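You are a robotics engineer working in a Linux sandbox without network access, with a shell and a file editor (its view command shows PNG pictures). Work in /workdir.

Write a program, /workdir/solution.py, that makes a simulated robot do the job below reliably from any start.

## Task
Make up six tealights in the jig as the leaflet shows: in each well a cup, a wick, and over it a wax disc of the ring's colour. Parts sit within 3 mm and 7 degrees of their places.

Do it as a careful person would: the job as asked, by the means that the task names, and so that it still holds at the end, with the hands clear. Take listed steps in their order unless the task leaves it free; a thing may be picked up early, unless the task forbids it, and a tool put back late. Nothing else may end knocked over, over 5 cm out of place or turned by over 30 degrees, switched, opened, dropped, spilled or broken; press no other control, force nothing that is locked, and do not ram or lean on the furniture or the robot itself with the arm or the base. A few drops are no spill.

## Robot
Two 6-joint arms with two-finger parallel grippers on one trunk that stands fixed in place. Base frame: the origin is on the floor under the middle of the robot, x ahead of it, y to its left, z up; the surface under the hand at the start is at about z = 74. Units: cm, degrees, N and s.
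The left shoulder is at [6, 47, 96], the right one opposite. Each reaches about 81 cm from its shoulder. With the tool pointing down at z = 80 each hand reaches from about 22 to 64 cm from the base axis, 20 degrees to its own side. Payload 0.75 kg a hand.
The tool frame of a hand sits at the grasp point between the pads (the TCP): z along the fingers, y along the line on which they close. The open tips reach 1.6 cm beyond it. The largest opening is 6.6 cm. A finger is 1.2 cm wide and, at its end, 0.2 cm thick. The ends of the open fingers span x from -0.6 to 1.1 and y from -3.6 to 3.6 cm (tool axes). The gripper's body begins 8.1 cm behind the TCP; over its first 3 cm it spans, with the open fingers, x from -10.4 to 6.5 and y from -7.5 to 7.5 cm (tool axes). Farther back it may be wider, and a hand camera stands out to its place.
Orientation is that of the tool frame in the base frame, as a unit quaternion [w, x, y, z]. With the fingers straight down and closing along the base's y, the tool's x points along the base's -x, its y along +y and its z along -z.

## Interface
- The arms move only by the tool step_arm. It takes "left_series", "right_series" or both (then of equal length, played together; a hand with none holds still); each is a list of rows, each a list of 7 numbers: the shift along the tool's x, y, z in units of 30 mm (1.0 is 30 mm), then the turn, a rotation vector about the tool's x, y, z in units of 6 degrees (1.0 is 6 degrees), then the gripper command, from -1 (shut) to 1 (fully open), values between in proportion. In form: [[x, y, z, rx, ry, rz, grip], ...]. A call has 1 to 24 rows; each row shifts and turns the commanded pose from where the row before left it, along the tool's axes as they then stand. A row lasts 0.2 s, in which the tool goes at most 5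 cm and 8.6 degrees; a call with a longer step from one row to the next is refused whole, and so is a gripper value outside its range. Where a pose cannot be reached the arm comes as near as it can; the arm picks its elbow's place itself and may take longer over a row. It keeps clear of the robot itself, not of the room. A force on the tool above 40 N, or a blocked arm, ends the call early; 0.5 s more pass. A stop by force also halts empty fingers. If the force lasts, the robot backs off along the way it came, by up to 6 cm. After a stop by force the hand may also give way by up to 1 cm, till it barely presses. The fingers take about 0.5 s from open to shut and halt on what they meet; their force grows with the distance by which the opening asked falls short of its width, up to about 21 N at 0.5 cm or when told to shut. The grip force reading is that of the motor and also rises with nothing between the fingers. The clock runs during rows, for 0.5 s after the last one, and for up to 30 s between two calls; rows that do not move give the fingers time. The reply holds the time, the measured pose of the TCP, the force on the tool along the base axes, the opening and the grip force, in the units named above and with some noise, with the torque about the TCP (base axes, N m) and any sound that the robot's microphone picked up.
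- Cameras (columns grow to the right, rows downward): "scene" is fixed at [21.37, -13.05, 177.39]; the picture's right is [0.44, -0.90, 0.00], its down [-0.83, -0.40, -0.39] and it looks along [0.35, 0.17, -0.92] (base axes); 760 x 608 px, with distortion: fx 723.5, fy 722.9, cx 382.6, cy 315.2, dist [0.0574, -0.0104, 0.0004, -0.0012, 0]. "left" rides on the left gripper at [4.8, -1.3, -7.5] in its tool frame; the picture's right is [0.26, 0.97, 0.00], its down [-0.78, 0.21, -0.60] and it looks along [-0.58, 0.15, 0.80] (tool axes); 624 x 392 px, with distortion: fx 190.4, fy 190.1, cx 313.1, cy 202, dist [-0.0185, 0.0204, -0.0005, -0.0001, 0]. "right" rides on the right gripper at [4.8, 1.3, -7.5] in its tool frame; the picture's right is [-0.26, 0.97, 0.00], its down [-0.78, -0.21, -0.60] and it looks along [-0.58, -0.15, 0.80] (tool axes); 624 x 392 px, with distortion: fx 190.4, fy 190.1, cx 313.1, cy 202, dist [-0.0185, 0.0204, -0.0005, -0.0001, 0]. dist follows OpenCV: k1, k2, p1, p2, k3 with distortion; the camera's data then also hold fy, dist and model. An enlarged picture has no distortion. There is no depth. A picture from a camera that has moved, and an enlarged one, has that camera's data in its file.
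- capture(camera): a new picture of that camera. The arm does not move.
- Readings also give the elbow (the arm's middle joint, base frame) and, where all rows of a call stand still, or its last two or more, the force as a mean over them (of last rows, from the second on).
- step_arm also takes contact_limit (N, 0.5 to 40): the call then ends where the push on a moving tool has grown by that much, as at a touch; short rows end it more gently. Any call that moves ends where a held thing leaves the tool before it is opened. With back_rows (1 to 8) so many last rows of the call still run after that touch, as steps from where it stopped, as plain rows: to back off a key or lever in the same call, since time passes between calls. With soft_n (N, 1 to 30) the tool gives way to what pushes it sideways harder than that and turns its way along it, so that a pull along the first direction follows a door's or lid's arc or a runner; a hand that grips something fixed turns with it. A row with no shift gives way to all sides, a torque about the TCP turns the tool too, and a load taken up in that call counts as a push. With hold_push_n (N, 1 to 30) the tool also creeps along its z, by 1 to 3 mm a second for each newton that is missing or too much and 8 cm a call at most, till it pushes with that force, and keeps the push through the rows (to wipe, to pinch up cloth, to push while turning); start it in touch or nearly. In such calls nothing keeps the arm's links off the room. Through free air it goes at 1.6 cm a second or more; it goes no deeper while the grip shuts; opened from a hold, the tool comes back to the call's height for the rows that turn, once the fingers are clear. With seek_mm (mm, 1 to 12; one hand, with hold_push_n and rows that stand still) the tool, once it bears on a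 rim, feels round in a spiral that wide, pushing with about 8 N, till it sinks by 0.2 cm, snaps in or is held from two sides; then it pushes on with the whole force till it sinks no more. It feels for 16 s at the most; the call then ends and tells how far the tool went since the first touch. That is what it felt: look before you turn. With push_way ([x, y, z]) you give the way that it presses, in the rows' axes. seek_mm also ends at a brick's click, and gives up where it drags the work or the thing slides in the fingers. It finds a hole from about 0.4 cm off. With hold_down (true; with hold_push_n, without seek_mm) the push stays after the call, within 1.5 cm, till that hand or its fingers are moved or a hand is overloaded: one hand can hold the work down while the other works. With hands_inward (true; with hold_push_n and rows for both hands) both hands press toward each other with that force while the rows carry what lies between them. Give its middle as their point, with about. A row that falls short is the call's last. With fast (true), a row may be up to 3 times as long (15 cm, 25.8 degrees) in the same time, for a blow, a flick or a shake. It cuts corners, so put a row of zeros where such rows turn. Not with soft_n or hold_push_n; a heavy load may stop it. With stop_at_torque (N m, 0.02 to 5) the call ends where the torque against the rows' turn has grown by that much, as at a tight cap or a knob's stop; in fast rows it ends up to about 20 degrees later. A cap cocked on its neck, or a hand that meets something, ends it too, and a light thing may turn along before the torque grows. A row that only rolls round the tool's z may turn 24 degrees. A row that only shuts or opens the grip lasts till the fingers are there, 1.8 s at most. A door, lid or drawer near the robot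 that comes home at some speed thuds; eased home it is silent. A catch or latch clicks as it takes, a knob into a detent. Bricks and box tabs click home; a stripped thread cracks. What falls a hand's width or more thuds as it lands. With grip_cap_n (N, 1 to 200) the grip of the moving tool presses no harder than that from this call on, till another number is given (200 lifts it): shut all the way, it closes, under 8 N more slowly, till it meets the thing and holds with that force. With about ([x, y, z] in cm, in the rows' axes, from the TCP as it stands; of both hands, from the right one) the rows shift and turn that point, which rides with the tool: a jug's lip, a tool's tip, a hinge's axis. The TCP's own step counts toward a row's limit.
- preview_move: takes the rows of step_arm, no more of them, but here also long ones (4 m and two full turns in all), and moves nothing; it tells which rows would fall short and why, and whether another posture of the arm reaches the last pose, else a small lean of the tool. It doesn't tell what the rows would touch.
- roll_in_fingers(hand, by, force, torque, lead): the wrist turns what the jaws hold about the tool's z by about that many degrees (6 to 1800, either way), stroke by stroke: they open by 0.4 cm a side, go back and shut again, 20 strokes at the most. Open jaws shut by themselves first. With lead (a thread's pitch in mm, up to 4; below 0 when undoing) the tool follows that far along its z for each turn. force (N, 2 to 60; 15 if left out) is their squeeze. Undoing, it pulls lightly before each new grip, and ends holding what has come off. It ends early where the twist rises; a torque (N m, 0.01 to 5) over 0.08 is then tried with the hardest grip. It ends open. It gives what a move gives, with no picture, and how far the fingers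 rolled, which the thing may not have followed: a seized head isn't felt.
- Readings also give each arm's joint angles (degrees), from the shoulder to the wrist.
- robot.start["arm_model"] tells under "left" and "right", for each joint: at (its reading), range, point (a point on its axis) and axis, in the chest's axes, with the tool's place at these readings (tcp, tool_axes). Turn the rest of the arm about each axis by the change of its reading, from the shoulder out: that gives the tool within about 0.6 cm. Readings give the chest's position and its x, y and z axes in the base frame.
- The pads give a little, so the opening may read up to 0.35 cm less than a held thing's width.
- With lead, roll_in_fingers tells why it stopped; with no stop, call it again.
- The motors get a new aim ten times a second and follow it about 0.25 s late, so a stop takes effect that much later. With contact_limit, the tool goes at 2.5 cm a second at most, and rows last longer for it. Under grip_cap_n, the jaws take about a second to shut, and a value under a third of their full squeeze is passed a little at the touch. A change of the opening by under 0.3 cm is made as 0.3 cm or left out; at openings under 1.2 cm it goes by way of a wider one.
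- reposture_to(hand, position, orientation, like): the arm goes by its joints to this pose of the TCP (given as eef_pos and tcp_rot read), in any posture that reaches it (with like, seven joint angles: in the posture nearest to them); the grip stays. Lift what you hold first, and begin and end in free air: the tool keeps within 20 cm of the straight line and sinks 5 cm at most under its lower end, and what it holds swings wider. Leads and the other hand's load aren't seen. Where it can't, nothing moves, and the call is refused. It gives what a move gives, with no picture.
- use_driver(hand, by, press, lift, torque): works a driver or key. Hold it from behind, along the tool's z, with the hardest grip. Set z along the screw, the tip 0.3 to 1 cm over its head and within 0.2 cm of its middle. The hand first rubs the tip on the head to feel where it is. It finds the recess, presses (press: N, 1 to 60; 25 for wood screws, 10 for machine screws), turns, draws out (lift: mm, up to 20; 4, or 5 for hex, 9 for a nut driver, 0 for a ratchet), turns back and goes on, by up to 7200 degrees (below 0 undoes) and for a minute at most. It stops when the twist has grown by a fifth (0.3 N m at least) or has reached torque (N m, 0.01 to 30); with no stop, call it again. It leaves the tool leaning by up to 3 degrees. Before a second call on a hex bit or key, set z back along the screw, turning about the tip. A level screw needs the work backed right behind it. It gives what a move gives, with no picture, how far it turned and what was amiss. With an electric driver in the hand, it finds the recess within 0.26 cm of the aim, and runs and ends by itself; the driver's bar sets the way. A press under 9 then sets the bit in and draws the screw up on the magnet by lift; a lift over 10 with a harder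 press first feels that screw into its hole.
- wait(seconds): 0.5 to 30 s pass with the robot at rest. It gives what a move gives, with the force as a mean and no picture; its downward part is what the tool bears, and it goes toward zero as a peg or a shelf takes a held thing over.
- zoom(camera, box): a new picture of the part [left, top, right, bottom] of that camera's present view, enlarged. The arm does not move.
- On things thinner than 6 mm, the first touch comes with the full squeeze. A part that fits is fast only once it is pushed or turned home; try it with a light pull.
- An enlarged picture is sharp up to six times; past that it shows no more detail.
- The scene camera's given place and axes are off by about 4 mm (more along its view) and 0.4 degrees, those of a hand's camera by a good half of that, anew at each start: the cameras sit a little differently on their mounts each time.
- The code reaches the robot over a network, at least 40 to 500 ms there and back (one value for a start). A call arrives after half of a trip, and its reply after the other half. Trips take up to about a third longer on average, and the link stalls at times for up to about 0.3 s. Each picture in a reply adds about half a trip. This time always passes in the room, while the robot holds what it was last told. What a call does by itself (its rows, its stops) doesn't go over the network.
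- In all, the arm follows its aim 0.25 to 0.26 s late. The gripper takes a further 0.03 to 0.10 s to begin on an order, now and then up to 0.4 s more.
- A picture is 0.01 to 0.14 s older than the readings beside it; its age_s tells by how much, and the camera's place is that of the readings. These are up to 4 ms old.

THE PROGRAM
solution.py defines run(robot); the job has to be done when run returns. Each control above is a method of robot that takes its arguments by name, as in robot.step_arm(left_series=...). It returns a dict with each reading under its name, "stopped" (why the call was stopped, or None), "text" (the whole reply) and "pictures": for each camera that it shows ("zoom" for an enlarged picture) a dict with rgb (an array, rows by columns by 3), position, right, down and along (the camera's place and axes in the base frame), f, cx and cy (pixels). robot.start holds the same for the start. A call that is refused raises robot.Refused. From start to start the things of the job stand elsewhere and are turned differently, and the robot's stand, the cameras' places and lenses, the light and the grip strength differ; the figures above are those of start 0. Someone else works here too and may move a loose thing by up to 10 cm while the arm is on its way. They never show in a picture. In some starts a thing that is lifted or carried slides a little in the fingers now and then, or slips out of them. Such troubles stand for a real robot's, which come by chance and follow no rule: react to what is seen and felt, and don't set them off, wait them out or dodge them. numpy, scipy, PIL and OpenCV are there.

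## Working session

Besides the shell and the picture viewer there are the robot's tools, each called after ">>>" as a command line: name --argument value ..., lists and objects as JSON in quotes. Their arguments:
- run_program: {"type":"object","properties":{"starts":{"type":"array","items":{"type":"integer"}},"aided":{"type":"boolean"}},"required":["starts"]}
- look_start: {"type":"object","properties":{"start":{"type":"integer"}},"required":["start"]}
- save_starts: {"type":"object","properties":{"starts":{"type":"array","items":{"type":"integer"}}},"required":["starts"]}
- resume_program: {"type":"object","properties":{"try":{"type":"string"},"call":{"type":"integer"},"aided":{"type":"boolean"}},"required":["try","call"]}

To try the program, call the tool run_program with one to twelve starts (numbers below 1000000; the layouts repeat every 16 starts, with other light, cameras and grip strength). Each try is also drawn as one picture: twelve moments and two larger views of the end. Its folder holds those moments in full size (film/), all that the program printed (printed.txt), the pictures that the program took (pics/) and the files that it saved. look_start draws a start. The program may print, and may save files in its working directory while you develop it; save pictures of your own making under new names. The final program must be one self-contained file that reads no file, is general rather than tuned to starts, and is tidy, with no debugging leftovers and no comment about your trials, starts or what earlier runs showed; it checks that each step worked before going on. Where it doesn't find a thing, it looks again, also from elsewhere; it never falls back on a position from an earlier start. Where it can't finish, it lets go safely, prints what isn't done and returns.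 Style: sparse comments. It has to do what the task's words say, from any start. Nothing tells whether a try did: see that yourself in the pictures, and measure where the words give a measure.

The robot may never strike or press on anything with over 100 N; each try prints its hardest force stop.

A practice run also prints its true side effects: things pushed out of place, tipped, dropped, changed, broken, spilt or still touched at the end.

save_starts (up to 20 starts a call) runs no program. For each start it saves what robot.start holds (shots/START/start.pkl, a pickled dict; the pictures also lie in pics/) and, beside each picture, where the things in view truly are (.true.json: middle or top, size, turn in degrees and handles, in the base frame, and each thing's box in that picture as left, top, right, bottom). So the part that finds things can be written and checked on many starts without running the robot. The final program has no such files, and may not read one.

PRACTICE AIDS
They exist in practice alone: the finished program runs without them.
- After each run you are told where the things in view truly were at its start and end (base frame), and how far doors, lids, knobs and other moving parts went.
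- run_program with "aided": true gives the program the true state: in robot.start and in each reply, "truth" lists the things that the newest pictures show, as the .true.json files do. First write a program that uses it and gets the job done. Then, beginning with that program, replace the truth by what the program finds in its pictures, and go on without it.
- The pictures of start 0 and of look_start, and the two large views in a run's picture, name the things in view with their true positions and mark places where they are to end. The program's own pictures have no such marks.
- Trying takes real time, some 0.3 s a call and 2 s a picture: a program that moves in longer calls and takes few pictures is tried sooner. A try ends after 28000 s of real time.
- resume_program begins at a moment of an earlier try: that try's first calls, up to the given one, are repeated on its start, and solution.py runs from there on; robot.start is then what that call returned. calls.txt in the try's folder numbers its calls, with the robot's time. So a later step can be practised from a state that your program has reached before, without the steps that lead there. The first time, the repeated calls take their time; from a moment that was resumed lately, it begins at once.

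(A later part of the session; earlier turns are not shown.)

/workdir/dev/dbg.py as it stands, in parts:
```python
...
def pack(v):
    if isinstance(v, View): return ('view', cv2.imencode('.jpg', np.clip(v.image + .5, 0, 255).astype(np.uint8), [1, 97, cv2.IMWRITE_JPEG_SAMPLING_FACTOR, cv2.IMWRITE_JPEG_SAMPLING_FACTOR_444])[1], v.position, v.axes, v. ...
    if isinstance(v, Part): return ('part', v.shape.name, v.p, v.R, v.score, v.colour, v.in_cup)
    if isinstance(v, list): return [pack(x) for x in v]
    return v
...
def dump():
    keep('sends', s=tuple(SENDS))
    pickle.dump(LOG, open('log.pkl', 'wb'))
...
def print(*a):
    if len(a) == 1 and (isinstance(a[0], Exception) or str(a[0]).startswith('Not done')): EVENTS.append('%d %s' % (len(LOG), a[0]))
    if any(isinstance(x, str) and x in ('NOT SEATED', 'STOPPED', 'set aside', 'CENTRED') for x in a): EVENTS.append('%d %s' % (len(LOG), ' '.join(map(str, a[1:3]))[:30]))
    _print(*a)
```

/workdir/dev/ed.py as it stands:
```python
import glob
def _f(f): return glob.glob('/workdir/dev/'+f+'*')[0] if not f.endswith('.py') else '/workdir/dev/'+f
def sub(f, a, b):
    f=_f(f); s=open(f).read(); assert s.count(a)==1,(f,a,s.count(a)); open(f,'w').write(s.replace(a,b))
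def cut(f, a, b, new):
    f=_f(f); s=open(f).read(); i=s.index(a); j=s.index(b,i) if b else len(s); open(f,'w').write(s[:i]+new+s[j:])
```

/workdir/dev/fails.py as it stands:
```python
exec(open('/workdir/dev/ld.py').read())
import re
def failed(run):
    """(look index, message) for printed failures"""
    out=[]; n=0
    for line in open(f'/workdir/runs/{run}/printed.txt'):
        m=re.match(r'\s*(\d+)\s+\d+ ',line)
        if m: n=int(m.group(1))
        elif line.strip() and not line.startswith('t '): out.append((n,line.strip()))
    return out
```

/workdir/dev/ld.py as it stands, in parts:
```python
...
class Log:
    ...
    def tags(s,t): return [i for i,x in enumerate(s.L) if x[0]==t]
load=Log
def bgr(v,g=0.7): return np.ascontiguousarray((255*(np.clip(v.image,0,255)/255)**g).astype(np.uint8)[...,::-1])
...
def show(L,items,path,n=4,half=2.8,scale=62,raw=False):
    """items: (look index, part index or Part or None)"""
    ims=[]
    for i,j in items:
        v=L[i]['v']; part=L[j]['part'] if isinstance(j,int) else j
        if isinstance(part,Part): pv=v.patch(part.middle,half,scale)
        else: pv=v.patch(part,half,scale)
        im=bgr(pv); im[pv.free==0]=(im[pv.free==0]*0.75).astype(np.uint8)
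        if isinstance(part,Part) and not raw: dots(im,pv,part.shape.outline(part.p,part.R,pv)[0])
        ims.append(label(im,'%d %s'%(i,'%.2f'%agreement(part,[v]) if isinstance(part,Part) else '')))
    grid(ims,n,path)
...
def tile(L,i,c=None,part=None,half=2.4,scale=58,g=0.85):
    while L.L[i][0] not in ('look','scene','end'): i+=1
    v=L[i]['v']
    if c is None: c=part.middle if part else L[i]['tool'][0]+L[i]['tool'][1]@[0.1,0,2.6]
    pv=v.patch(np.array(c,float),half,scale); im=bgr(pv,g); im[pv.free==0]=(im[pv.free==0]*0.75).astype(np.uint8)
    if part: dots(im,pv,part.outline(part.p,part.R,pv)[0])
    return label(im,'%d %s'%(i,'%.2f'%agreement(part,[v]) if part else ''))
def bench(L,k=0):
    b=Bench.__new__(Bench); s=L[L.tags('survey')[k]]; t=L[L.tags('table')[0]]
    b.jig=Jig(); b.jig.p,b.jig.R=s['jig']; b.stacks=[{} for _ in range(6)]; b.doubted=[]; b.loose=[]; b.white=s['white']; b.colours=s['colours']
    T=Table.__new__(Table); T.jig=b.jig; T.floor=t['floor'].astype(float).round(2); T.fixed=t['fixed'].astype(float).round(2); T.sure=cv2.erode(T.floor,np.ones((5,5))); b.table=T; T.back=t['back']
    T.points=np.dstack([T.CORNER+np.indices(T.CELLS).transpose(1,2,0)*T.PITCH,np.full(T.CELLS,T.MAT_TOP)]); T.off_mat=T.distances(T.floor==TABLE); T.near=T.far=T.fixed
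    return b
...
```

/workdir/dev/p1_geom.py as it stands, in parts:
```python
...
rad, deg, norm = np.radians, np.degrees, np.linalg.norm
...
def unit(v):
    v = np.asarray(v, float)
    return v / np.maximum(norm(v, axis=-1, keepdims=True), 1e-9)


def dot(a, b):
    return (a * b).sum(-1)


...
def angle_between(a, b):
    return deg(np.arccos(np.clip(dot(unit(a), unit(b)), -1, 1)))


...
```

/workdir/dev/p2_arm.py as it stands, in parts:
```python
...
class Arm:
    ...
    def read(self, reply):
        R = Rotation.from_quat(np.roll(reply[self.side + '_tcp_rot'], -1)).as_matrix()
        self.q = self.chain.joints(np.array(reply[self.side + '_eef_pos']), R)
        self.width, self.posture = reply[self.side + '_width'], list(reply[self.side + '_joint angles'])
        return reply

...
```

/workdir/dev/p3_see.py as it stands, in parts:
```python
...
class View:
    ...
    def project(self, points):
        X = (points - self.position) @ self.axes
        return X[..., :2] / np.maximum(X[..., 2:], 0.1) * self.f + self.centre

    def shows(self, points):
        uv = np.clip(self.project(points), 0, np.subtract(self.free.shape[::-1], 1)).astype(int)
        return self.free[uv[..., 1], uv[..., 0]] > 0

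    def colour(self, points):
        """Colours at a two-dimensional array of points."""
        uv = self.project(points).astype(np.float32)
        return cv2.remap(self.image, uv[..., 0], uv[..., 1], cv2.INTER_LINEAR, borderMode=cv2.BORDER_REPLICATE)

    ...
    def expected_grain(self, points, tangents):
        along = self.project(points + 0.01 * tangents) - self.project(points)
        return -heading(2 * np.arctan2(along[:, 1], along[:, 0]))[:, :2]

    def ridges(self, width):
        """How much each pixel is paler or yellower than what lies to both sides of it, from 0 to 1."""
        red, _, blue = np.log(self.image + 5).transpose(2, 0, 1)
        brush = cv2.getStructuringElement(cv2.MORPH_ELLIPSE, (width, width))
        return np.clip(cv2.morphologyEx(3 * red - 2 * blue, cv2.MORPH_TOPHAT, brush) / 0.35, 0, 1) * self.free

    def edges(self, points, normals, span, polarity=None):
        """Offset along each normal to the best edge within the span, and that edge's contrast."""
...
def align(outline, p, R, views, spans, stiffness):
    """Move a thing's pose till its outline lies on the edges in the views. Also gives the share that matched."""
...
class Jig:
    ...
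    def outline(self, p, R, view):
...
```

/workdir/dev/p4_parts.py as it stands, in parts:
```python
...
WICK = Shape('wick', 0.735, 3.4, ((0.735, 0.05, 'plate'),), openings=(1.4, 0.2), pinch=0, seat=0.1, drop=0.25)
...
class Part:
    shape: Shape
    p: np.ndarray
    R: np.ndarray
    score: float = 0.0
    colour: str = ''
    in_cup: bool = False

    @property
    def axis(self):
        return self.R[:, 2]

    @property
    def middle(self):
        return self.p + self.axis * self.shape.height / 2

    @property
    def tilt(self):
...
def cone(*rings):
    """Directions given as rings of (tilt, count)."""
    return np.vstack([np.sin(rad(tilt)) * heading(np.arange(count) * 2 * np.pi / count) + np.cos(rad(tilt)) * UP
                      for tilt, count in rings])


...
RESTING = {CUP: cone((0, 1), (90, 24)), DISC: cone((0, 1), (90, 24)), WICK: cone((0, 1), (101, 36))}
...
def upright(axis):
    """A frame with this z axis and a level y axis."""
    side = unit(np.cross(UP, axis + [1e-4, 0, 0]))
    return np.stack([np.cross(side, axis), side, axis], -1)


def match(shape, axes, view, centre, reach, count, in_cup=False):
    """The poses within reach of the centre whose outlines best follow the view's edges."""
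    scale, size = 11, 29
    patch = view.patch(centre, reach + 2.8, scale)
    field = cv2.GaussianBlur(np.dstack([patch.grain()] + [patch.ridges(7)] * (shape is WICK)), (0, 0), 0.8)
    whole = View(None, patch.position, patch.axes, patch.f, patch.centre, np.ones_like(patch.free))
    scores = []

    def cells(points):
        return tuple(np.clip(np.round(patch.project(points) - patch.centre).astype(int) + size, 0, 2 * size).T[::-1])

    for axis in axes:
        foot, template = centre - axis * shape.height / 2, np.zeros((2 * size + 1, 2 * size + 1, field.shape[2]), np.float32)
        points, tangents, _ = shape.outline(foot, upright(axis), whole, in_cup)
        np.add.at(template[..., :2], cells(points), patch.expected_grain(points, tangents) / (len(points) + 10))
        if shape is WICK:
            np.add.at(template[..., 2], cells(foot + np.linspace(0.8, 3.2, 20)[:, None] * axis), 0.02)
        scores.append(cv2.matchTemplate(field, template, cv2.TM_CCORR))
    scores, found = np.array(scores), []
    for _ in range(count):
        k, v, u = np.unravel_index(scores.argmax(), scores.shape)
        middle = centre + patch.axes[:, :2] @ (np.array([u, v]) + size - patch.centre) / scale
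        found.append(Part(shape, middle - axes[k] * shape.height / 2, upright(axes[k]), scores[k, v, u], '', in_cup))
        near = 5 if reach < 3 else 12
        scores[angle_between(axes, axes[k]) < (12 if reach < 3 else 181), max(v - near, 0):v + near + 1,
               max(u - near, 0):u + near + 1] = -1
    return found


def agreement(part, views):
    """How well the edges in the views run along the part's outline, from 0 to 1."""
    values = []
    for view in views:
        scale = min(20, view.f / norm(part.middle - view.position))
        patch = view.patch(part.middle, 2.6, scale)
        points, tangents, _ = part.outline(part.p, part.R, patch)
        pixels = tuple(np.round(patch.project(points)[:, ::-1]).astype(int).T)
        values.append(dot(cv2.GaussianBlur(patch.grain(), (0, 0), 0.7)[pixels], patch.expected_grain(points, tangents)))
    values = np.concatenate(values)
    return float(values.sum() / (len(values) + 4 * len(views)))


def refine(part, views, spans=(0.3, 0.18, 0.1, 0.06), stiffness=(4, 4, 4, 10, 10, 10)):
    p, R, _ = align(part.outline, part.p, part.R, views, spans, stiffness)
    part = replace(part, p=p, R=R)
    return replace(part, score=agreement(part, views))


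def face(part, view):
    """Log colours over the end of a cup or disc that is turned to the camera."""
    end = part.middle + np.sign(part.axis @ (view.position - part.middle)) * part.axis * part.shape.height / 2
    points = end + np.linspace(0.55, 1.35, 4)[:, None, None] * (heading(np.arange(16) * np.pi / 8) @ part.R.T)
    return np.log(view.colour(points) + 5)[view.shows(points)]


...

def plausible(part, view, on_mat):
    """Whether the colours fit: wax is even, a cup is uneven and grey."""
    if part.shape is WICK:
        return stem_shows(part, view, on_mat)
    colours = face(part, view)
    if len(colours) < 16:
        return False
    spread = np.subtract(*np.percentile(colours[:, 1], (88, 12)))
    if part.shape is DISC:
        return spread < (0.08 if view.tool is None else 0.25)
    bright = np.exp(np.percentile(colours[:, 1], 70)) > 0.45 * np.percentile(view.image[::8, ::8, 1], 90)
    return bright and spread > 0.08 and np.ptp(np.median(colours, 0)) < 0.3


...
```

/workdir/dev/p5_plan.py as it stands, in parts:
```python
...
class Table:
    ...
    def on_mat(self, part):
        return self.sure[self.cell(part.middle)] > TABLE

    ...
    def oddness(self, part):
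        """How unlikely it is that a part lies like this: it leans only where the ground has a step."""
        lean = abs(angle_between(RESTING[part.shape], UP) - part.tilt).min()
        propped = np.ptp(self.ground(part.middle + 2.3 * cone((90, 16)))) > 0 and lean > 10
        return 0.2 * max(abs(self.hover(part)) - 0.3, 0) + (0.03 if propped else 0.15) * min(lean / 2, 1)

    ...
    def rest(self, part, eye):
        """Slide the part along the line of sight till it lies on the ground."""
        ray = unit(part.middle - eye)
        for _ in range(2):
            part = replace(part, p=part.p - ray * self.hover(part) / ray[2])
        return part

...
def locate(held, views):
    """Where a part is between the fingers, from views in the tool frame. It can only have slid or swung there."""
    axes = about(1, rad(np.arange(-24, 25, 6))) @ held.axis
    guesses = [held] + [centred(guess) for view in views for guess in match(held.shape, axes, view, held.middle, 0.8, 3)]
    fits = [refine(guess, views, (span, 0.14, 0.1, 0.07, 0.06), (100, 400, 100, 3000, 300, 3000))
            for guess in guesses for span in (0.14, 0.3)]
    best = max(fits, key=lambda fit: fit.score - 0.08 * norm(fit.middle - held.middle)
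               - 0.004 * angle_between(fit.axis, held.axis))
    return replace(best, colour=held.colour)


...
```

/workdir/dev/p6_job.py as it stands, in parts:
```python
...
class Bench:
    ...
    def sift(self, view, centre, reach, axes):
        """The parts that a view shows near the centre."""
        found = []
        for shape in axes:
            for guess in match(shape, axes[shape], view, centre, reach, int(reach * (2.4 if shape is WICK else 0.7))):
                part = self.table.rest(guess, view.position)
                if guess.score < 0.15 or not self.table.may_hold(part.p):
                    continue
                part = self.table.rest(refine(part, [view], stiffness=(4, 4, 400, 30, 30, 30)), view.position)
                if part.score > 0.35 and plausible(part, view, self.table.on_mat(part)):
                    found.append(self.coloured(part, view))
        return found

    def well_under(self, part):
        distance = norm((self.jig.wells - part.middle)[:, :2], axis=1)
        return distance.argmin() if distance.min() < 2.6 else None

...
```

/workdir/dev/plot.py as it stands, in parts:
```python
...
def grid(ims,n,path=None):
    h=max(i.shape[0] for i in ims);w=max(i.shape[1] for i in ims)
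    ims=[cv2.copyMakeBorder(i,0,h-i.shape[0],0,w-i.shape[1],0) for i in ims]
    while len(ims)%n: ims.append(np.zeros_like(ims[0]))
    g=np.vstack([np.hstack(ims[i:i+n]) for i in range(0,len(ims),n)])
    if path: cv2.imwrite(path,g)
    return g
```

View /workdir/pics/a.png

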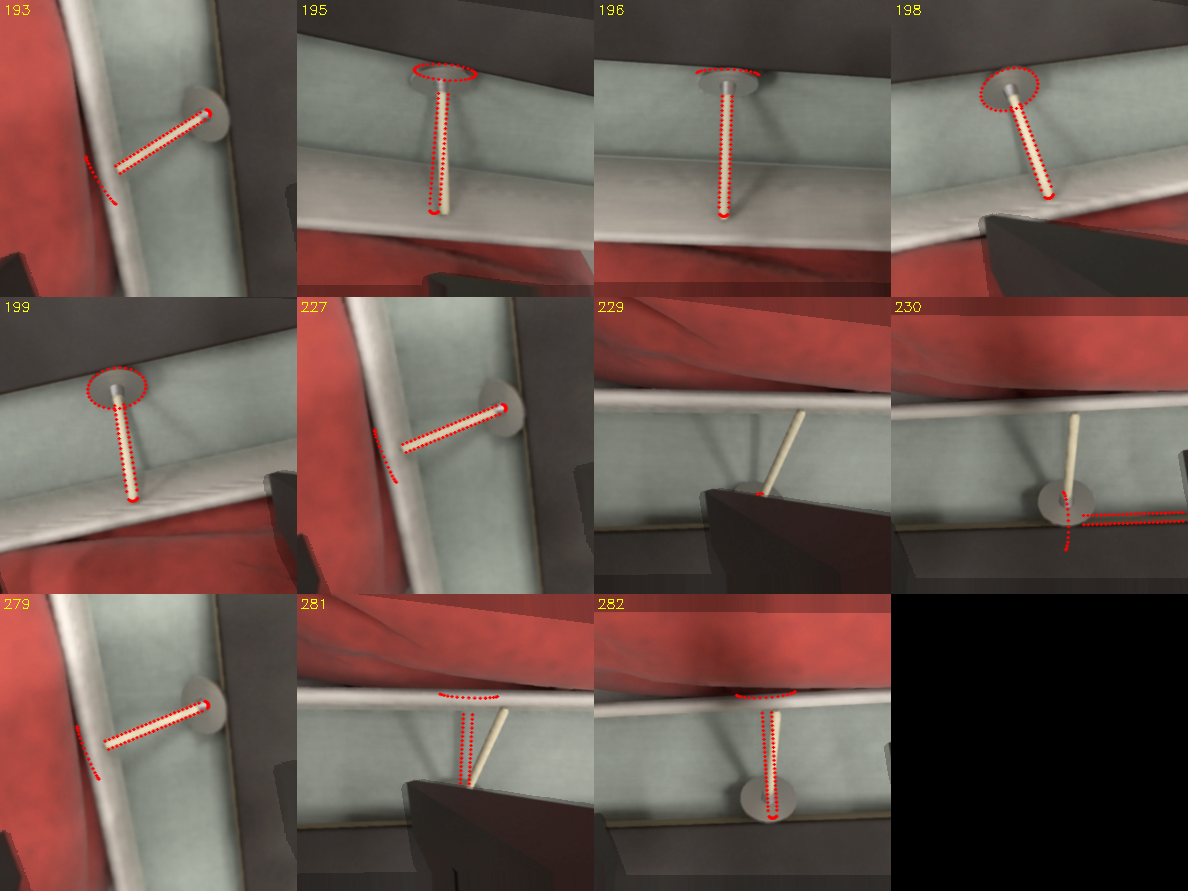

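```bash
cd /workdir && cp -r dev /tmp/dev_033b && cat > /tmp/ed2.py <<'EOF'
exec(open('/workdir/dev/ed.py').read())
cut('p4_parts','def match(','def face(','''def likeness(shape, axes, view, centre, reach, in_cup):
    """A patch of the view, and for each axis and pixel of it how well a part with its middle there fits."""
    patch, size = view.patch(centre, reach + 0.2, 11), 29
    field = cv2.GaussianBlur(np.dstack([patch.grain()] + [patch.ridges(7)] * (shape is WICK)), (0, 0), 0.8)
    whole, maps = replace(patch, free=np.ones_like(patch.free)), []

    def cells(points):
        return tuple(np.clip(np.round(patch.project(points) - patch.centre).astype(int) + size, 0, 2 * size).T[::-1])

    for axis in axes:
        foot = centre - axis * shape.height / 2
        points, tangents, _ = shape.outline(foot, upright(axis), whole, in_cup)
        template = np.zeros((2 * size + 1, 2 * size + 1, field.shape[2]), np.float32)
        np.add.at(template[..., :2], cells(points), patch.expected_grain(points, tangents) / (len(points) + 10))
        if shape is WICK:
            np.add.at(template[..., 2], cells(foot + np.linspace(0.8, 3.2, 20)[:, None] * axis), 0.02)
        maps.append(cv2.matchTemplate(field, template, cv2.TM_CCORR))
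    return replace(patch, centre=patch.centre - size), np.array(maps)


def match(shape, axes, views, centre, reach, count, in_cup=False):
    """The poses within reach of the centre whose outlines best follow the edges. Only a second view gives depth."""
    (patch, scores), *others = [likeness(shape, axes, view, centre, reach + 2.6, in_cup) for view in views]
    rays = np.indices(scores.shape[1:])[::-1].transpose(1, 2, 0) - patch.centre
    rays = np.dstack([rays / patch.f, np.ones(scores.shape[1:])]) @ patch.axes.T
    depths = norm(centre - patch.position) + (np.linspace(-2, 2, 17) if others else np.zeros(1))
    middles, scores = patch.position + depths[:, None, None, None] * rays, scores[:, None]
    for other, maps in others:
        u, v = np.clip(np.round(other.project(middles)).astype(int), 0, maps.shape[1] - 1).transpose(3, 0, 1, 2)
        scores = scores + maps[:, v, u]
    depth, scores, found = scores.argmax(1), scores.max(1) / len(views), []
    for _ in range(count):
        k, v, u = best = np.unravel_index(scores.argmax(), scores.shape)
        foot = middles[depth[best], v, u] - axes[k] * shape.height / 2
        found.append(Part(shape, foot, upright(axes[k]), scores[best], in_cup=in_cup))
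        near, alike = (6, 17) if reach < 3 else (12, 181)
        scores[angle_between(axes, axes[k]) < alike, max(v - near, 0):v + near + 1, max(u - near, 0):u + near + 1] = -1
    return found


def judged(part, views):
    """The part with the share and the length of its outline that the edges in the views bear out."""
    values, evidence = [], 0
    for view in views:
        patch = view.patch(part.middle, 2.6, min(20, view.f / norm(part.middle - view.position)))
        points, tangents, _ = part.outline(part.p, part.R, patch)
        pixels = np.round(patch.project(points)[:, ::-1]).astype(int)
        grain = cv2.GaussianBlur(patch.grain(), (0, 0), 0.7)[tuple(pixels.T)]
        values.append(dot(grain, patch.expected_grain(points, tangents)))
        spacing = np.sort(norm(np.cross(points[:, None] - points, patch.axes[:, 2]), axis=-1) + 9 * np.eye(len(points)))
        evidence += (values[-1] - 0.25) @ np.minimum(spacing[:, :2].mean(1), 0.2) / len(views) if len(points) else 0
    values = np.concatenate(values)
    return replace(part, score=float(values.sum() / (len(values) + 4 * len(views))), evidence=evidence)


def refine(part, views, spans=(0.3, 0.18, 0.1, 0.06), stiffness=(4, 4, 4, 10, 10, 10)):
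    p, R, _ = align(part.outline, part.p, part.R, views, spans, stiffness)
    return judged(replace(part, p=p, R=R), views)


''')
sub('p4_parts','''    in_cup: bool = False

    @property''','''    in_cup: bool = False
    evidence: float = 0.0

    @property''')
sub('p5_plan','match(held.shape, axes, view, held.middle','match(held.shape, axes, [view], held.middle')
sub('p6_job','match(shape, axes[shape], view, centre','match(shape, axes[shape], [view], centre')
EOF
python3 /tmp/ed2.py; sed -i 's/agreement(part,\[v\])/judged(part,[v]).score/g' dev/ld.py
cat > /tmp/t18.py <<'EOF'
exec(open('/workdir/dev/fails.py').read())
L=load('033_start9'); b=bench(L,-1); T=b.table
FINE=cone((10,6),(20,12),(30,18),(40,22),(50,26),(60,30),(70,32),(80,34),(90,36),(112,34),(124,30))
for ks,j in (((193,),194),((195,196),197),((198,199),200),((227,),228),((229,230),231),((281,282),283)):
    views=[L[k]['v'] for k in ks]; prior=L[j]['prior']; fits=[]; t0=time.time()
    for axes,give,n in ((RESTING[WICK],1e6,3),(FINE,10,8)):
        gs=match(WICK,axes,views,prior.middle,2.5,n)
        if len(views)==1: gs=[T.rest(g,views[0].position) for g in gs]
        fits+=[(g,refine(g, views, (0.25, 0.15, 0.1, 0.06), (4, 4, 4 if views[1:] else 400, give, give, 10))) for g in gs]
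    print(ks,'%.2fs'%(time.time()-t0))
    for g,f in sorted(fits,key=lambda f:-f[1].evidence)[:5]: print('   ',g,f,'ev %.2f odd %.2f'%(f.evidence,T.oddness(f)),[bool(plausible(f,v,T.on_mat(f))) for v in views])
EOF
python3 /tmp/t18.py
```

```text
(193,) 0.82s
    <wick [ 60.07 -43.37  74.72] t101@110 s1.03> <wick [ 60.11 -43.43  74.72] t101@111 s0.74> ev 4.28 odd 0.00 [True]
    <wick [ 58.64 -39.9   74.73] t90@-70 s0.95> <wick [ 58.48 -39.86  74.73] t93@-64 s0.75> ev 4.23 odd 0.15 [True]
    <wick [ 59.75 -43.2   75.27] t112@106 s1.02> <wick [ 59.77 -43.17  75.27] t119@103 s0.72> ev 4.02 odd 0.16 [True]
    <wick [ 59.86 -43.28  74.73] t90@110 s0.86> <wick [ 59.99 -43.2   74.73] t95@112 s0.66> ev 4.01 odd 0.15 [True]
    <wick [ 58.64 -40.19  75.27] t112@-64 s0.80> <wick [ 58.46 -40.28  75.27] t111@-58 s0.64> ev 3.69 odd 0.15 [True]
(195, 196) 1.76s
    <wick [ 59.01 -43.21  76.79] t124@96 s0.96> <wick [ 58.87 -43.04  77.28] t134@91 s0.75> ev 4.48 odd 0.27 [True, True]
    <wick [ 58.93 -40.18  74.56] t40@-98 s0.81> <wick [ 58.85 -40.45  74.47] t39@-91 s0.64> ev 3.99 odd 0.03 [True, True]
    <wick [ 58.63 -39.84  74.74] t60@-84 s0.91> <wick [ 58.68 -40.07  74.82] t52@-86 s0.47> ev 2.93 odd 0.03 [True, True]
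    <wick [ 58.97 -43.48  77.47] t124@96 s0.86> <wick [ 58.9  -43.41  77.51] t130@93 s0.51> ev 2.84 odd 0.36 [False, False]
    <wick [ 58.93 -42.87  76.23] t112@95 s0.86> <wick [ 58.9  -43.01  76.26] t115@93 s0.55> ev 2.69 odd 0.14 [True, True]
(198, 199) 1.50s
    <wick [ 58.63 -40.28  74.99] t50@-83 s0.79> <wick [ 58.83 -40.45  74.62] t41@-90 s0.64> ev 4.06 odd 0.03 [True, True]
    <wick [ 58.96 -40.51  74.3 ] t30@-100 s0.74> <wick [ 58.85 -40.5   74.45] t36@-92 s0.64> ev 3.87 odd 0.03 [True, True]
    <wick [ 58.95 -43.44  77.39] t124@96 s0.76> <wick [ 58.89 -43.3   77.31] t126@93 s0.54> ev 3.09 odd 0.35 [True, True]
    <wick [ 58.98 -43.14  76.2 ] t112@95 s0.91> <wick [ 59.09 -43.14  76.21] t109@98 s0.61> ev 3.05 odd 0.31 [True, True]
    <wick [ 58.84 -43.24  75.89] t101@90 s0.83> <wick [ 58.66 -43.26  75.8 ] t101@86 s0.57> ev 2.82 odd 0.16 [True, True]
(227,) 0.67s
    <wick [ 59.42 -43.54  74.72] t101@100 s1.03> <wick [ 59.5  -43.64  74.72] t101@101 s0.77> ev 4.64 odd 0.00 [True]
    <wick [ 59.28 -43.55  74.73] t90@100 s0.89> <wick [ 59.5  -43.65  74.73] t100@101 s0.77> ev 4.60 odd 0.08 [True]
    <wick [ 58.35 -39.97  74.72] t80@-74 s0.96> <wick [ 58.51 -39.94  74.72] t90@-75 s0.77> ev 4.44 odd 0.03 [True]
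    <wick [ 59.17 -43.45  75.27] t112@95 s1.02> <wick [ 59.23 -43.47  75.27] t113@95 s0.75> ev 4.33 odd 0.15 [True]
    <wick [ 58.65 -40.46  74.47] t40@-98 s0.85> <wick [ 58.74 -40.48  74.47] t42@-101 s0.70> ev 4.06 odd 0.15 [True]
(229, 230) 1.69s
    <wick [ 59.62 -42.93  76.74] t90@180 s0.81> <wick [ 59.58 -42.93  76.85] t77@179 s0.42> ev 2.44 odd 0.52 [False, False]
    <wick [ 58.79 -42.97  76.16] t90@180 s0.79> <wick [ 58.75 -42.92  76.43] t90@-178 s0.43> ev 2.42 odd 0.43 [False, False]
    <wick [ 59.6  -42.93  76.14] t70@180 s0.76> <wick [ 59.47 -42.95  76.45] t67@179 s0.40> ev 2.35 odd 0.44 [False, False]
    <wick [ 60.16 -42.93  76.62] t90@180 s0.77> <wick [ 60.07 -43.02  76.76] t84@178 s0.36> ev 1.92 odd 0.50 [False, False]
    <wick [ 57.98 -43.33  76.23] t112@74 s0.76> <wick [ 58.03 -43.43  76.4 ] t115@76 s0.42> ev 1.86 odd 0.29 [True, True]
(281, 282) 1.71s
    <wick [ 59.54 -42.95  76.75] t90@180 s0.80> <wick [ 59.45 -42.93  76.87] t82@180 s0.52> ev 3.09 odd 0.52 [False, False]
    <wick [ 58.72 -40.38  74.98] t50@-97 s0.74> <wick [ 58.75 -40.52  74.78] t49@-100 s0.56> ev 2.56 odd 0.15 [True, True]
    <wick [ 58.18 -42.97  76.62] t101@0 s0.79> <wick [ 58.32 -43.02  76.59] t101@-1 s0.45> ev 2.45 odd 0.31 [False, False]
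    <wick [ 58.88 -43.01  75.94] t101@0 s0.79> <wick [ 58.97 -43.04  75.97] t101@-0 s0.39> ev 2.01 odd 0.19 [False, False]
    <wick [ 58.23 -42.97  76.27] t90@0 s0.73> <wick [ 58.3  -43.03  76.26] t85@-0 s0.38> ev 1.98 odd 0.39 [False, False]
```

```bash
cd /workdir && cat > /tmp/t19.py <<'EOF'
exec(open('/workdir/dev/fails.py').read())
hs=np.arange(-0.6,4.01,0.2); print('      ',' '.join('%4.1f'%h for h in hs)); rows=[]; ims=[]
for st in (0,3,4,6,9,11):
    L=load('033_start%d'%st); looks=L.tags('look')
    for i in L.tags('ident'):
        d=L[i]; w=d['part']
        if w.shape is WICK and w.score>0.6:
            for k in [k for k in looks if k<i][-d['n']:]:
                v=L[k]['v']; side=norm(np.cross(w.axis,unit(v.position-w.middle)))
                P=w.p+hs[:,None,None]*w.axis+np.array([[-.04],[0],[.04]])*unit(np.cross(w.axis,v.position-w.middle))
                if side>0.5 and v.shows(P).all():
                    c=np.log(v.colour(P)+5).mean(1); y=c[:,0]-c[:,2]; y=y-np.median(y[9:18]); r=c[:,0]-np.median(c[9:18,0])
                    rows.append((y,r)); 
                    if len(rows)%3==0: print('%2d %3d'%(st,k),' '.join('%4d'%(100*x) for x in y),'t%.0f'%w.tilt)
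                    if len(rows)%2==0: ims.append(tile(L,k,c=w.middle,half=2.3,scale=32))
print(np.round(100*np.median([r[0] for r in rows],0))); print(np.round(100*np.median([r[1] for r in rows],0)))
grid(ims[:32],8,'/workdir/pics/a.png')
EOF
python3 /tmp/t19.py
```

```text
       -0.6 -0.4 -0.2  0.0  0.2  0.4  0.6  0.8  1.0  1.2  1.4  1.6  1.8  2.0  2.2  2.4  2.6  2.8  3.0  3.2  3.4  3.6  3.8  4.0
 0 222  -17  -19  -22  -22  -13   -2   -2   -1   -1    0    0   -1    0    0    0    0    0    0    0   -2   -6   -8  -13  -13 t0
 3 230   -4   -7   -8  -17  -10  -16   -9    0    0    0    0    0    0    0    1    1    1    1    1    1    0  -17  -17  -18 t125
 3 256  -19  -20  -18  -19   -9    0    0    1    0    0   -1    0    0    0    0    1    1    0    0    0  -14  -28  -27  -28 t0
 4 232    0    0    0    0    0    4    3    1    6    4    1    1    2    0   -2    0   -1   -2    1    0    0   -1   -2    0 t81
 6 264  -13  -13  -18  -21   -8    0    0    0    0    0    0    0    0    0    0   -1    0    0    0    0  -10  -22  -22  -20 t0
 9 167  -21  -20  -21  -19  -17   -5    0    0    0    0    0    0    0    0    1    0    0    0    0    0   -9  -21  -21  -21 t101
 9 176  -24  -15  -17  -18  -18    0   -1    0    0   -1   -1    0    0    0   -1    0    0    1    0    0   -2  -24  -24  -23 t0
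 9 227   71   51   87   -7  -10   -6    1    0    0    0    0    0    0    0    0    0    0    0    0  -16  -15   -8   -7   -4 t101
 9 287  -12  -14  -16  -17  -18    0    0    0    0    0    1    0    0    0    0    0    0    0    0    0    0  -20  -20  -20 t101
 9 316  -11  -14  -21  -21   -7    0    0    0    0    0    0    0    0    0    0    0    0    0    0   -1  -10  -23  -23  -25 t0
 9 331  -12  -15  -22  -21   -5    0    0    0    0    0    0    0    0    0    0    0    1    0    0   -1  -10  -22  -23  -23 t0
11 151    2  -18  -18  -11  -15  -16    1    2    1    0    1    1    0    0    0    0    0    0    0    0   -6  -19  -19  -19 t99
11 159  -23  -19  -18  -18  -20    1   -1    0    0    0   -1    0    0    0    0    0    1    2    3    0  -10  -31  -31  -30 t0
11 212  -12  -21  -14  -13   -6   -2   -2    2    1    0    0    0    0    0    0    2    0    0    0    0    0  -16  -21  -21 t101
[-13. -15. -19. -19. -11.  -1.  -0.   0.  -0.  -0.  -0.   0.   0.   0.   0.   0.   0.  -0.   0.  -1.  -8. -20. -20. -21.]
[-48. -54. -52. -39. -29. -29. -18. -13. -10.  -6.  -3.  -3.  -1.   0.   1.   2.   3.   4.   5.   7.  -0. -34. -32. -34.]
```

View /workdir/pics/a.png

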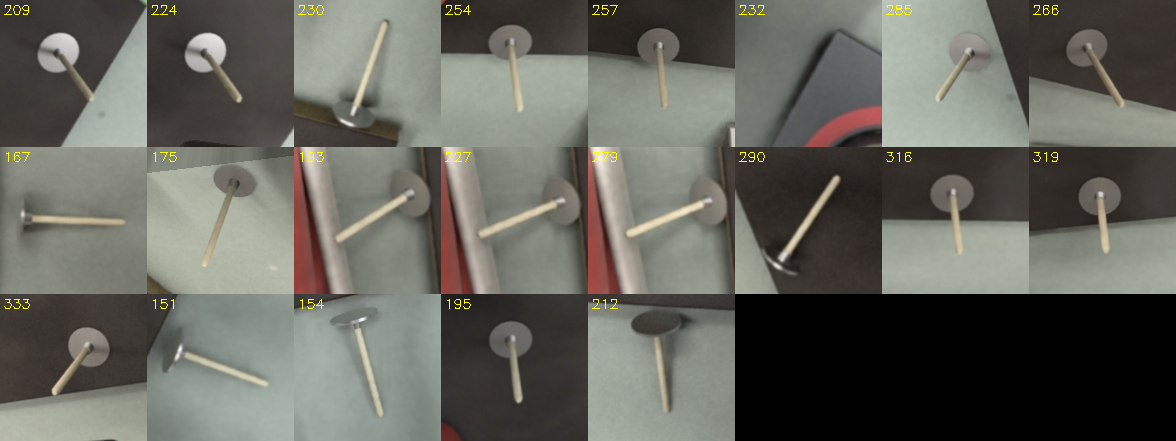

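```bash
cd /workdir && cat > /tmp/t20.py <<'EOF'
exec(open('/workdir/dev/fails.py').read())
L=load('033_start9'); ims=[]
for k,part in ((198,L[200]['part']),(199,L[200]['part']),(193,L[194]['part']),(193,refine(Part(WICK,np.array([58.74,-40.48,74.47]),upright(np.array([-.08,-.66,.745]))),[L[193]['v']]))):
    view=L[k]['v']; patch = view.patch(part.middle, 2.6, 20)
    points, tangents, _ = part.outline(part.p, part.R, patch)
    pixels = np.round(patch.project(points)[:, ::-1]).astype(int)
    G=cv2.GaussianBlur(patch.grain(), (0, 0), 0.7)
    val=dot(G[tuple(pixels.T)], patch.expected_grain(points, tangents)); print(k,part,judged(part,[view]).evidence,(val*10).round().astype(int))
    im=cv2.resize(bgr(patch),None,fx=3,fy=3); 
    for (y,x),a in zip(pixels,val): cv2.circle(im,(3*x+1,3*y+1),2,(0,int(255*max(a,0)),int(255*(1-max(a,0)))),-1)
    ims+= [im, cv2.resize(cv2.cvtColor((255*norm(G,axis=-1)).astype(np.uint8),8),None,fx=3,fy=3)]
grid(ims,4,'/workdir/pics/a.png')
EOF
python3 /tmp/t20.py
```

```text
198 <wick [ 58.83 -40.47  74.51] t39@-91 s0.66> 4.189627191493894 [ 9  9  8  6 -3 -3  4  9  9  7  8  9  9  9  2 -7 -9 -8  8  8  8  8  8  7 -1  1  4  8  9  9 10 10 10  9  9  9 10 10 10 10 10  9 10 10 10 10 10 10  9  9  9 10 10 10  9 10 10 10 10 10 10 10 10 10 10 10  9  8  6  5  4  4  3
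  4  1  5  6]
199 <wick [ 58.83 -40.47  74.51] t39@-91 s0.66> 3.795682417862473 [ 10   8   9   7   0  -2  -3   6   8   9   9   9   9  10   7  -6 -10  -6   3   9   8   6   4   3   3   4   4   0   5   7   9   6   7   7   9   9  10   9   8   9   9   9  10   8   9  10   9  10   9  10   9   9  10  10
   9  10  10  10  10  10  10  10   9  10  10   9   9   8   8   7   4   5   5   4   6   5   8]
193 <wick [ 60.11 -43.43  74.72] t101@111 s0.74> 4.281735262637549 [ 8  6  7  6  0 -2  2  2  9 10  8  7  7  6  7  4  9 10 10 10 10 10  9 10 10 10 10 10 10 10 10 10 10  9  9 10 10  9  9  4 10 10 10 10 10 10 10 10 10 10 10 10 10 10 10 10 10 10  9 10  9  4  5  7  6  7  7  3  6  7  3  4  0
  2]
193 <wick [ 58.82 -40.45  74.53] t41@-96 s0.47> 2.166740279723661 [  9   9   9   9   4   2  -2  -1   2   5   7   9   7   8   7  -6 -10 -10  -1  -3   1   4   5   7   9   9   9   9  10  10  10   9   9   9   8   9   9   8   8   9   9   5   8   7   9   9   9   9   9   8   1   5   8   7
   7   6   6   2  -2   0   2   0  -5  -5  -5  -4  -1   3   5   8   9   6   2]
```

View /workdir/pics/a.png

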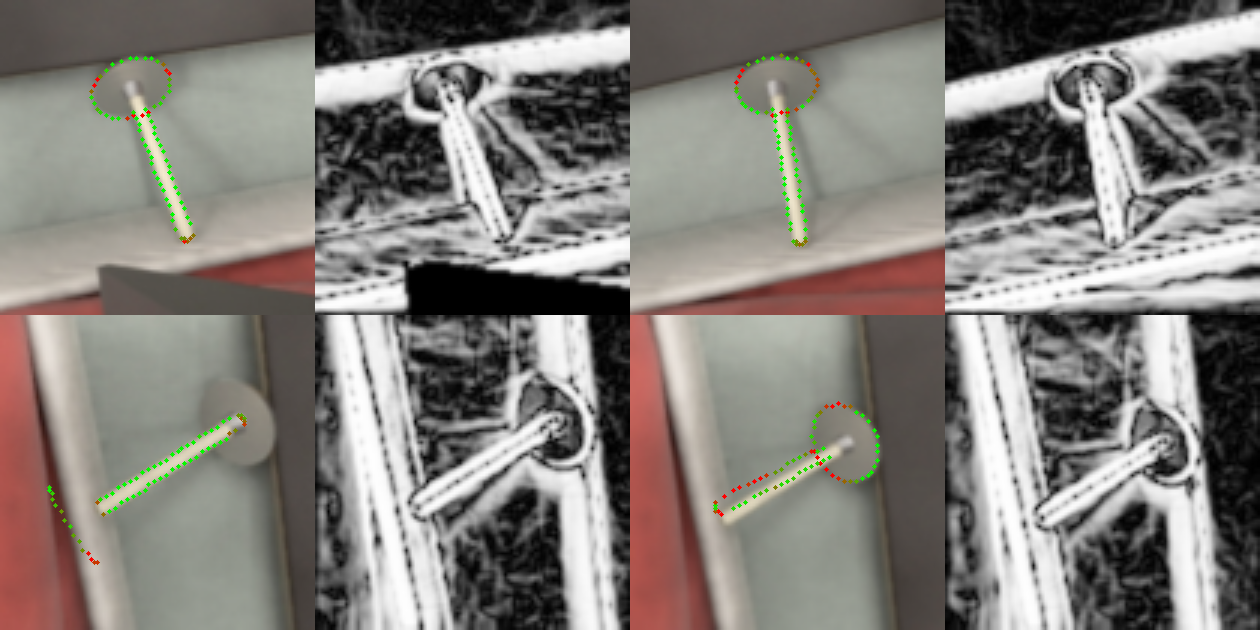

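```bash
cd /workdir && cat > /tmp/ed3.py <<'EOF'
exec(open('/workdir/dev/ed.py').read())
cut('p4_parts','def judged(','def face(','''def agreement(part, views):
    """How well the edges in the views run along the part's outline, from 0 to 1."""
    values = []
    for view in views:
        patch = view.patch(part.middle, 2.6, min(20, view.f / norm(part.middle - view.position)))
        points, tangents, _ = part.outline(part.p, part.R, patch)
        pixels = tuple(np.round(patch.project(points)[:, ::-1]).astype(int).T)
        values.append(dot(cv2.GaussianBlur(patch.grain(), (0, 0), 0.7)[pixels], patch.expected_grain(points, tangents)))
    values = np.concatenate(values)
    return float(values.sum() / (len(values) + 4 * len(views)))


def refine(part, views, spans=(0.3, 0.18, 0.1, 0.06), stiffness=(4, 4, 4, 10, 10, 10)):
    p, R, _ = align(part.outline, part.p, part.R, views, spans, stiffness)
    part = replace(part, p=p, R=R)
    return replace(part, score=agreement(part, views))


''')
sub('p4_parts','''    evidence: float = 0.0
''','')
sub('p4_parts','''            np.add.at(template[..., 2], cells(foot + np.linspace(0.8, 3.2, 20)[:, None] * axis), 0.02)
''','''            onward = np.linspace(0.35, 1, 8)[:, None] * unit(axis * 1 - (axis @ patch.axes[:, 2]) * patch.axes[:, 2])
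            np.add.at(template[..., 2], cells(foot + np.linspace(0.8, 3.2, 20)[:, None] * axis), 0.025)
            np.add.at(template[..., 2], cells(np.vstack([foot - onward, foot + WICK.height * axis + onward])), -0.03)
'''.replace('axis * 1','axis'))
sub('p4_parts','''def plausible(''','''def ends_show(wick, view):
    """From 0 to 1, how well the foot stands out on both sides and the stem's colour stops at the tip."""
    def unlike(a, b):
        step = np.log(view.colour(a) + 5).mean(1) - np.log(view.colour(b) + 5).mean(1)
        change = 0.4 * abs(step.mean(-1)) + np.ptp(step, axis=-1)
        return np.where(view.shows(a).all(1) & view.shows(b).all(1), np.clip(change / 0.12 - 0.25, 0, 1), 0.5)

    sight = unit(view.position - wick.middle)
    side, short = unit(np.cross(wick.axis, sight)), np.array([[-0.06], [0], [0.06]])
    across = np.array([[[-1]], [[1]]]) * side
    foot = unlike(*(wick.p + 0.04 * wick.axis + (radius + short) * across for radius in (0.55, 0.95))).min()
    stem, tip = (wick.p + (height + short[None]) * wick.axis for height in (2.4, 3.22))
    beyond = wick.p + WICK.height * wick.axis + (0.25 + short[None]) * np.cross(sight, side)
    return foot, min(1 - unlike(stem, tip)[0], unlike(stem, beyond)[0])


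def plausible(''')
EOF
python3 /tmp/ed3.py; sed -i 's/judged(part,\[v\]).score/agreement(part,[v])/g' dev/ld.py
cat > /tmp/t21.py <<'EOF'
exec(open('/workdir/dev/fails.py').read())
FINE=cone((10,6),(20,12),(30,18),(40,22),(50,26),(60,30),(70,32),(80,34),(90,36),(112,34),(124,30))
out=[]
for st in (3,4,6,9,11):
    L=load('033_start%d'%st); b=bench(L,-1); T=b.table; looks=L.tags('look')
    for i in L.tags('ident'):
        d=L[i]
        if d['part'].shape is not WICK or b.well_under(d['part']) is not None: continue
        if d['part'].tilt<5 and d['prior'].tilt<5 and i%3: continue
        ks=[k for k in looks if k<i][-d['n']:]; views=[L[k]['v'] for k in ks]; prior=d['prior']; fits=[]
        for axes,give,n in ((RESTING[WICK],1e6,3),(FINE,10,6)):
            gs=match(WICK,axes,views,prior.middle,2.5,n)
            if len(views)==1: gs=[T.rest(g,views[0].position) for g in gs]
            fits+=[refine(g, views, (0.2, 0.15, 0.1, 0.06), (4, 4, 4 if views[1:] else 400, give, give, 10)) for g in gs]
        out.append((st,i,ks,pack(d['part']) if 0 else (d['part'].p,d['part'].R,d['part'].score),[(f.p,f.R,f.score) for f in fits]))
pickle.dump(out,open('/tmp/cands.pkl','wb'))
EOF
time python3 /tmp/t21.py
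cat > /tmp/t22.py <<'EOF'
exec(open('/workdir/dev/fails.py').read())
Ls={}; ims=[]
for st,i,ks,old,fits in pickle.load(open('/tmp/cands.pkl','rb')):
    if st not in Ls: Ls[st]=load('033_start%d'%st); Ls[st].b=bench(Ls[st],-1)
    L=Ls[st]; T=L.b.table; views=[L[k]['v'] for k in ks]; rows=[]
    for f in fits:
        f=Part(WICK,*f)
        if f.score>0.4 and any(plausible(f,v,T.on_mat(f)) for v in views):
            e=np.mean([ends_show(f,v) for v in views],0); rows.append((f.score+0.15*e.sum()-T.oddness(f),f,e))
    rows.sort(key=lambda r:-r[0]); old=Part(WICK,*old)
    if not rows: print(st,i,len(ks),'NONE',old); t=tile(L,ks[-1],c=old.middle,half=2.3,scale=26)
    else:
        m,f,e=rows[0]; rival=[r for r in rows if angle_between(r[1].axis,f.axis)>25]
        same=norm(f.p-old.p)<0.2 and angle_between(f.axis,old.axis)<6
        if f.tilt<3 and same and (not rival or rival[0][0]<m-0.15): continue
        print(st,i,len(ks),'%.2f'%m,f,e,'' if same else 'DIFF', ('| %.2f t%.0f %s'%(rival[0][0],rival[0][1].tilt,rival[0][2])) if rival else '')
        t=tile(L,ks[-1],part=f,half=2.3,scale=26)
    cv2.putText(t,'%d/%d'%(st,i),(3,115),0,.4,(0,255,255)); ims.append(t)
grid(ims,10,'/workdir/pics/a.png')
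EOF
python3 /tmp/t22.py
```

```text
3 229 1 1.00 <wick [65.97 35.19 74.72] t101@88 s0.74> [0.73 1.  ]  | 0.59 t101 [0. 0.]
3 232 2 0.78 <wick [65.85 36.1  76.46] t133@82 s0.71> [0.47 0.98] DIFF | 0.60 t101 [0.9  0.82]
3 270 1 1.01 <wick [66.91 12.26 74.72] t101@-91 s0.71> [1. 1.] DIFF | 0.69 t64 [1. 0.]
3 273 2 0.85 <wick [67.03 12.2  74.66] t101@-90 s0.69> [0.46 0.65]  | 0.65 t101 [0.25 0.28]
4 233 1 NONE <wick [22.81  4.76 74.72] t81@-82 s0.70>
4 256 1 NONE <wick [61.99 32.3  75.62] t101@-80 s0.54>
4 259 2 NONE <wick [62.58 28.99 75.5 ] t101@93 s0.50>
4 315 1 NONE <wick [ 61.89 -19.34  75.62] t101@-76 s0.55>
4 318 2 NONE <wick [ 62.3  -19.73  75.55] t101@-81 s0.46>
4 346 1 NONE <wick [ 62.35 -23.02  75.62] t101@90 s0.56>
4 349 2 NONE <wick [ 62.26 -19.77  75.63] t101@-81 s0.48>
4 377 1 NONE <wick [ 40.8  -16.28  75.34] t101@89 s0.58>
4 380 2 NONE <wick [ 40.87 -16.13  75.4 ] t101@91 s0.48>
4 408 1 NONE <wick [ 62.35 -23.03  75.62] t101@90 s0.57>
4 411 2 NONE <wick [ 62.22 -19.71  75.57] t101@-80 s0.46>
6 302 1 NONE <wick [ 42.86 -18.87  75.34] t101@82 s0.55>
6 305 2 NONE <wick [ 43.37 -15.54  74.47] t82@-2 s0.51>
6 308 2 NONE <wick [ 43.32 -15.51  74.5 ] t101@-3 s0.51>
6 331 1 NONE <wick [ 43.73 -15.38  74.72] t106@-103 s0.45>
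6 354 1 NONE <wick [63.05 23.88 75.62] t101@89 s0.55>
6 357 2 NONE <wick [63.47 24.35 75.64] t101@97 s0.50>
6 385 1 NONE <wick [63.03 23.84 75.62] t101@89 s0.53>
6 388 2 NONE <wick [63.54 24.13 75.64] t101@97 s0.52>
6 416 1 NONE <wick [63.   24.28 75.62] t101@89 s0.53>
6 419 2 NONE <wick [63.14 28.05 75.59] t81@-84 s0.50>
6 466 1 NONE <wick [ 63.47 -28.45  75.62] t82@95 s0.56>
6 489 1 NONE <wick [41.48 16.52 75.41] t101@-87 s0.56>
6 492 2 NONE <wick [41.63 13.05 74.61] t87@90 s0.54>
6 498 2 NONE <wick [32.83 10.14 74.91] t89@149 s0.47>
6 525 1 NONE <wick [41.75 16.29 75.41] t105@-91 s0.48>
9 168 1 0.88 <wick [58.11 35.73 74.72] t101@88 s0.68> [0.32 1.  ]  | 0.80 t101 [0.   0.94]
9 171 2 NONE <wick [58.14 35.72 74.77] t101@89 s0.67>
9 194 1 0.80 <wick [ 58.62 -40.14  74.72] t101@-62 s0.58> [0.51 1.  ] DIFF | 0.74 t101 [0. 0.]
9 197 2 0.81 <wick [ 58.87 -40.46  74.4 ] t38@-92 s0.59> [0.64 1.  ] DIFF | 0.50 t75 [0.16 0.04]
9 200 2 0.77 <wick [ 58.83 -40.45  74.64] t42@-90 s0.63> [0.66 0.46]  | 0.47 t101 [0.05 0.  ]
9 228 1 0.99 <wick [ 58.54 -40.08  74.72] t101@-70 s0.69> [1. 1.] DIFF | 0.77 t101 [0. 0.]
9 231 2 0.50 <wick [ 58.26 -43.35  76.1 ] t101@81 s0.58> [0.67 0.25] DIFF | 0.36 t59 [0.61 0.  ]
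9 254 1 0.94 <wick [ 58.55 -40.08  74.72] t101@-71 s0.68> [0.74 1.  ] DIFF | 0.78 t101 [0. 0.]
9 257 2 0.51 <wick [ 58.24 -43.32  76.01] t101@80 s0.58> [0.57 0.25] DIFF 
9 280 1 1.00 <wick [ 58.53 -40.06  74.72] t101@-71 s0.70> [1. 1.] DIFF | 0.83 t42 [0.88 1.  ]
9 283 2 0.49 <wick [ 58.2  -43.38  76.29] t101@79 s0.57> [0.91 0.25] DIFF | 0.39 t59 [0.75 0.  ]
9 289 2 0.93 <wick [ 32.45 -20.87  74.71] t101@133 s0.68> [0.93 0.75]  | 0.21 t73 [0.25 0.  ]
9 291 1 0.87 <wick [58.03 13.52 75.62] t101@129 s0.59> [0.85 1.  ] DIFF | 0.51 t89 [0.06 0.  ]
9 294 2 0.98 <wick [58.07 13.46 75.47] t101@130 s0.72> [1.   0.75]  | 0.48 t68 [0.1 0. ]
9 413 1 NONE <wick [ 40.7  -21.05  75.09] t101@81 s0.45>
9 416 2 NONE <wick [ 44.19 -17.61  75.46] t101@-177 s0.47>
9 441 1 NONE <wick [ 40.72 -21.05  75.18] t101@81 s0.45>
9 444 2 NONE <wick [ 44.18 -17.6   75.4 ] t101@-175 s0.46>
9 469 1 NONE <wick [ 40.79 -21.2   75.41] t101@88 s0.55>
9 472 2 NONE <wick [ 41.14 -17.69  74.53] t91@-96 s0.46>
9 517 1 NONE <wick [40.46 15.96 75.26] t101@-86 s0.55>
9 520 2 NONE <wick [40.83 12.35 74.49] t94@97 s0.46>
9 543 1 0.89 <wick [ 32.51 -20.88  74.72] t101@133 s0.60> [0.91 1.  ]  | 0.64 t101 [0.   0.68]
9 546 2 0.96 <wick [ 32.49 -20.89  74.67] t101@132 s0.70> [0.99 0.75]  | 0.31 t80 [0.25 0.  ]
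9 552 2 NONE <wick [ 32.2  -19.58  73.89] t0@74 s0.72>
9 616 1 NONE <wick [ 62.13 -28.93  75.62] t101@89 s0.56>
9 641 1 NONE <wick [40.64 24.16 75.57] t101@-88 s0.60>
9 644 2 NONE <wick [40.71 26.56 75.24] t101@-89 s0.63>
9 672 1 NONE <wick [61.86 23.74 75.62] t101@91 s0.53>
9 675 2 NONE <wick [62.3  24.21 75.64] t101@98 s0.51>
9 703 1 NONE <wick [61.52 27.54 75.62] t101@-79 s0.54>
9 706 2 NONE <wick [62.08 24.13 75.32] t101@92 s0.51>
11 152 1 0.94 <wick [ 45.33 -11.55  74.73] t99@93 s0.77> [1. 1.]  | 0.60 t101 [0. 0.]
11 155 2 0.95 <wick [ 45.33 -11.43  74.44] t101@93 s0.68> [0.83 0.98]  | 0.72 t101 [0.07 0.95]
11 211 1 0.84 <wick [67.69 31.66 74.72] t101@-1 s0.54> [1.   0.99] DIFF | 0.64 t0 [1.   0.45]
11 214 2 0.85 <wick [67.86 31.61 74.46] t101@-2 s0.62> [0.54 1.  ]  | 0.28 t76 [0.13 0.46]
real	1m36.819s
user	1m34.279s
sys	0m2.684s
```

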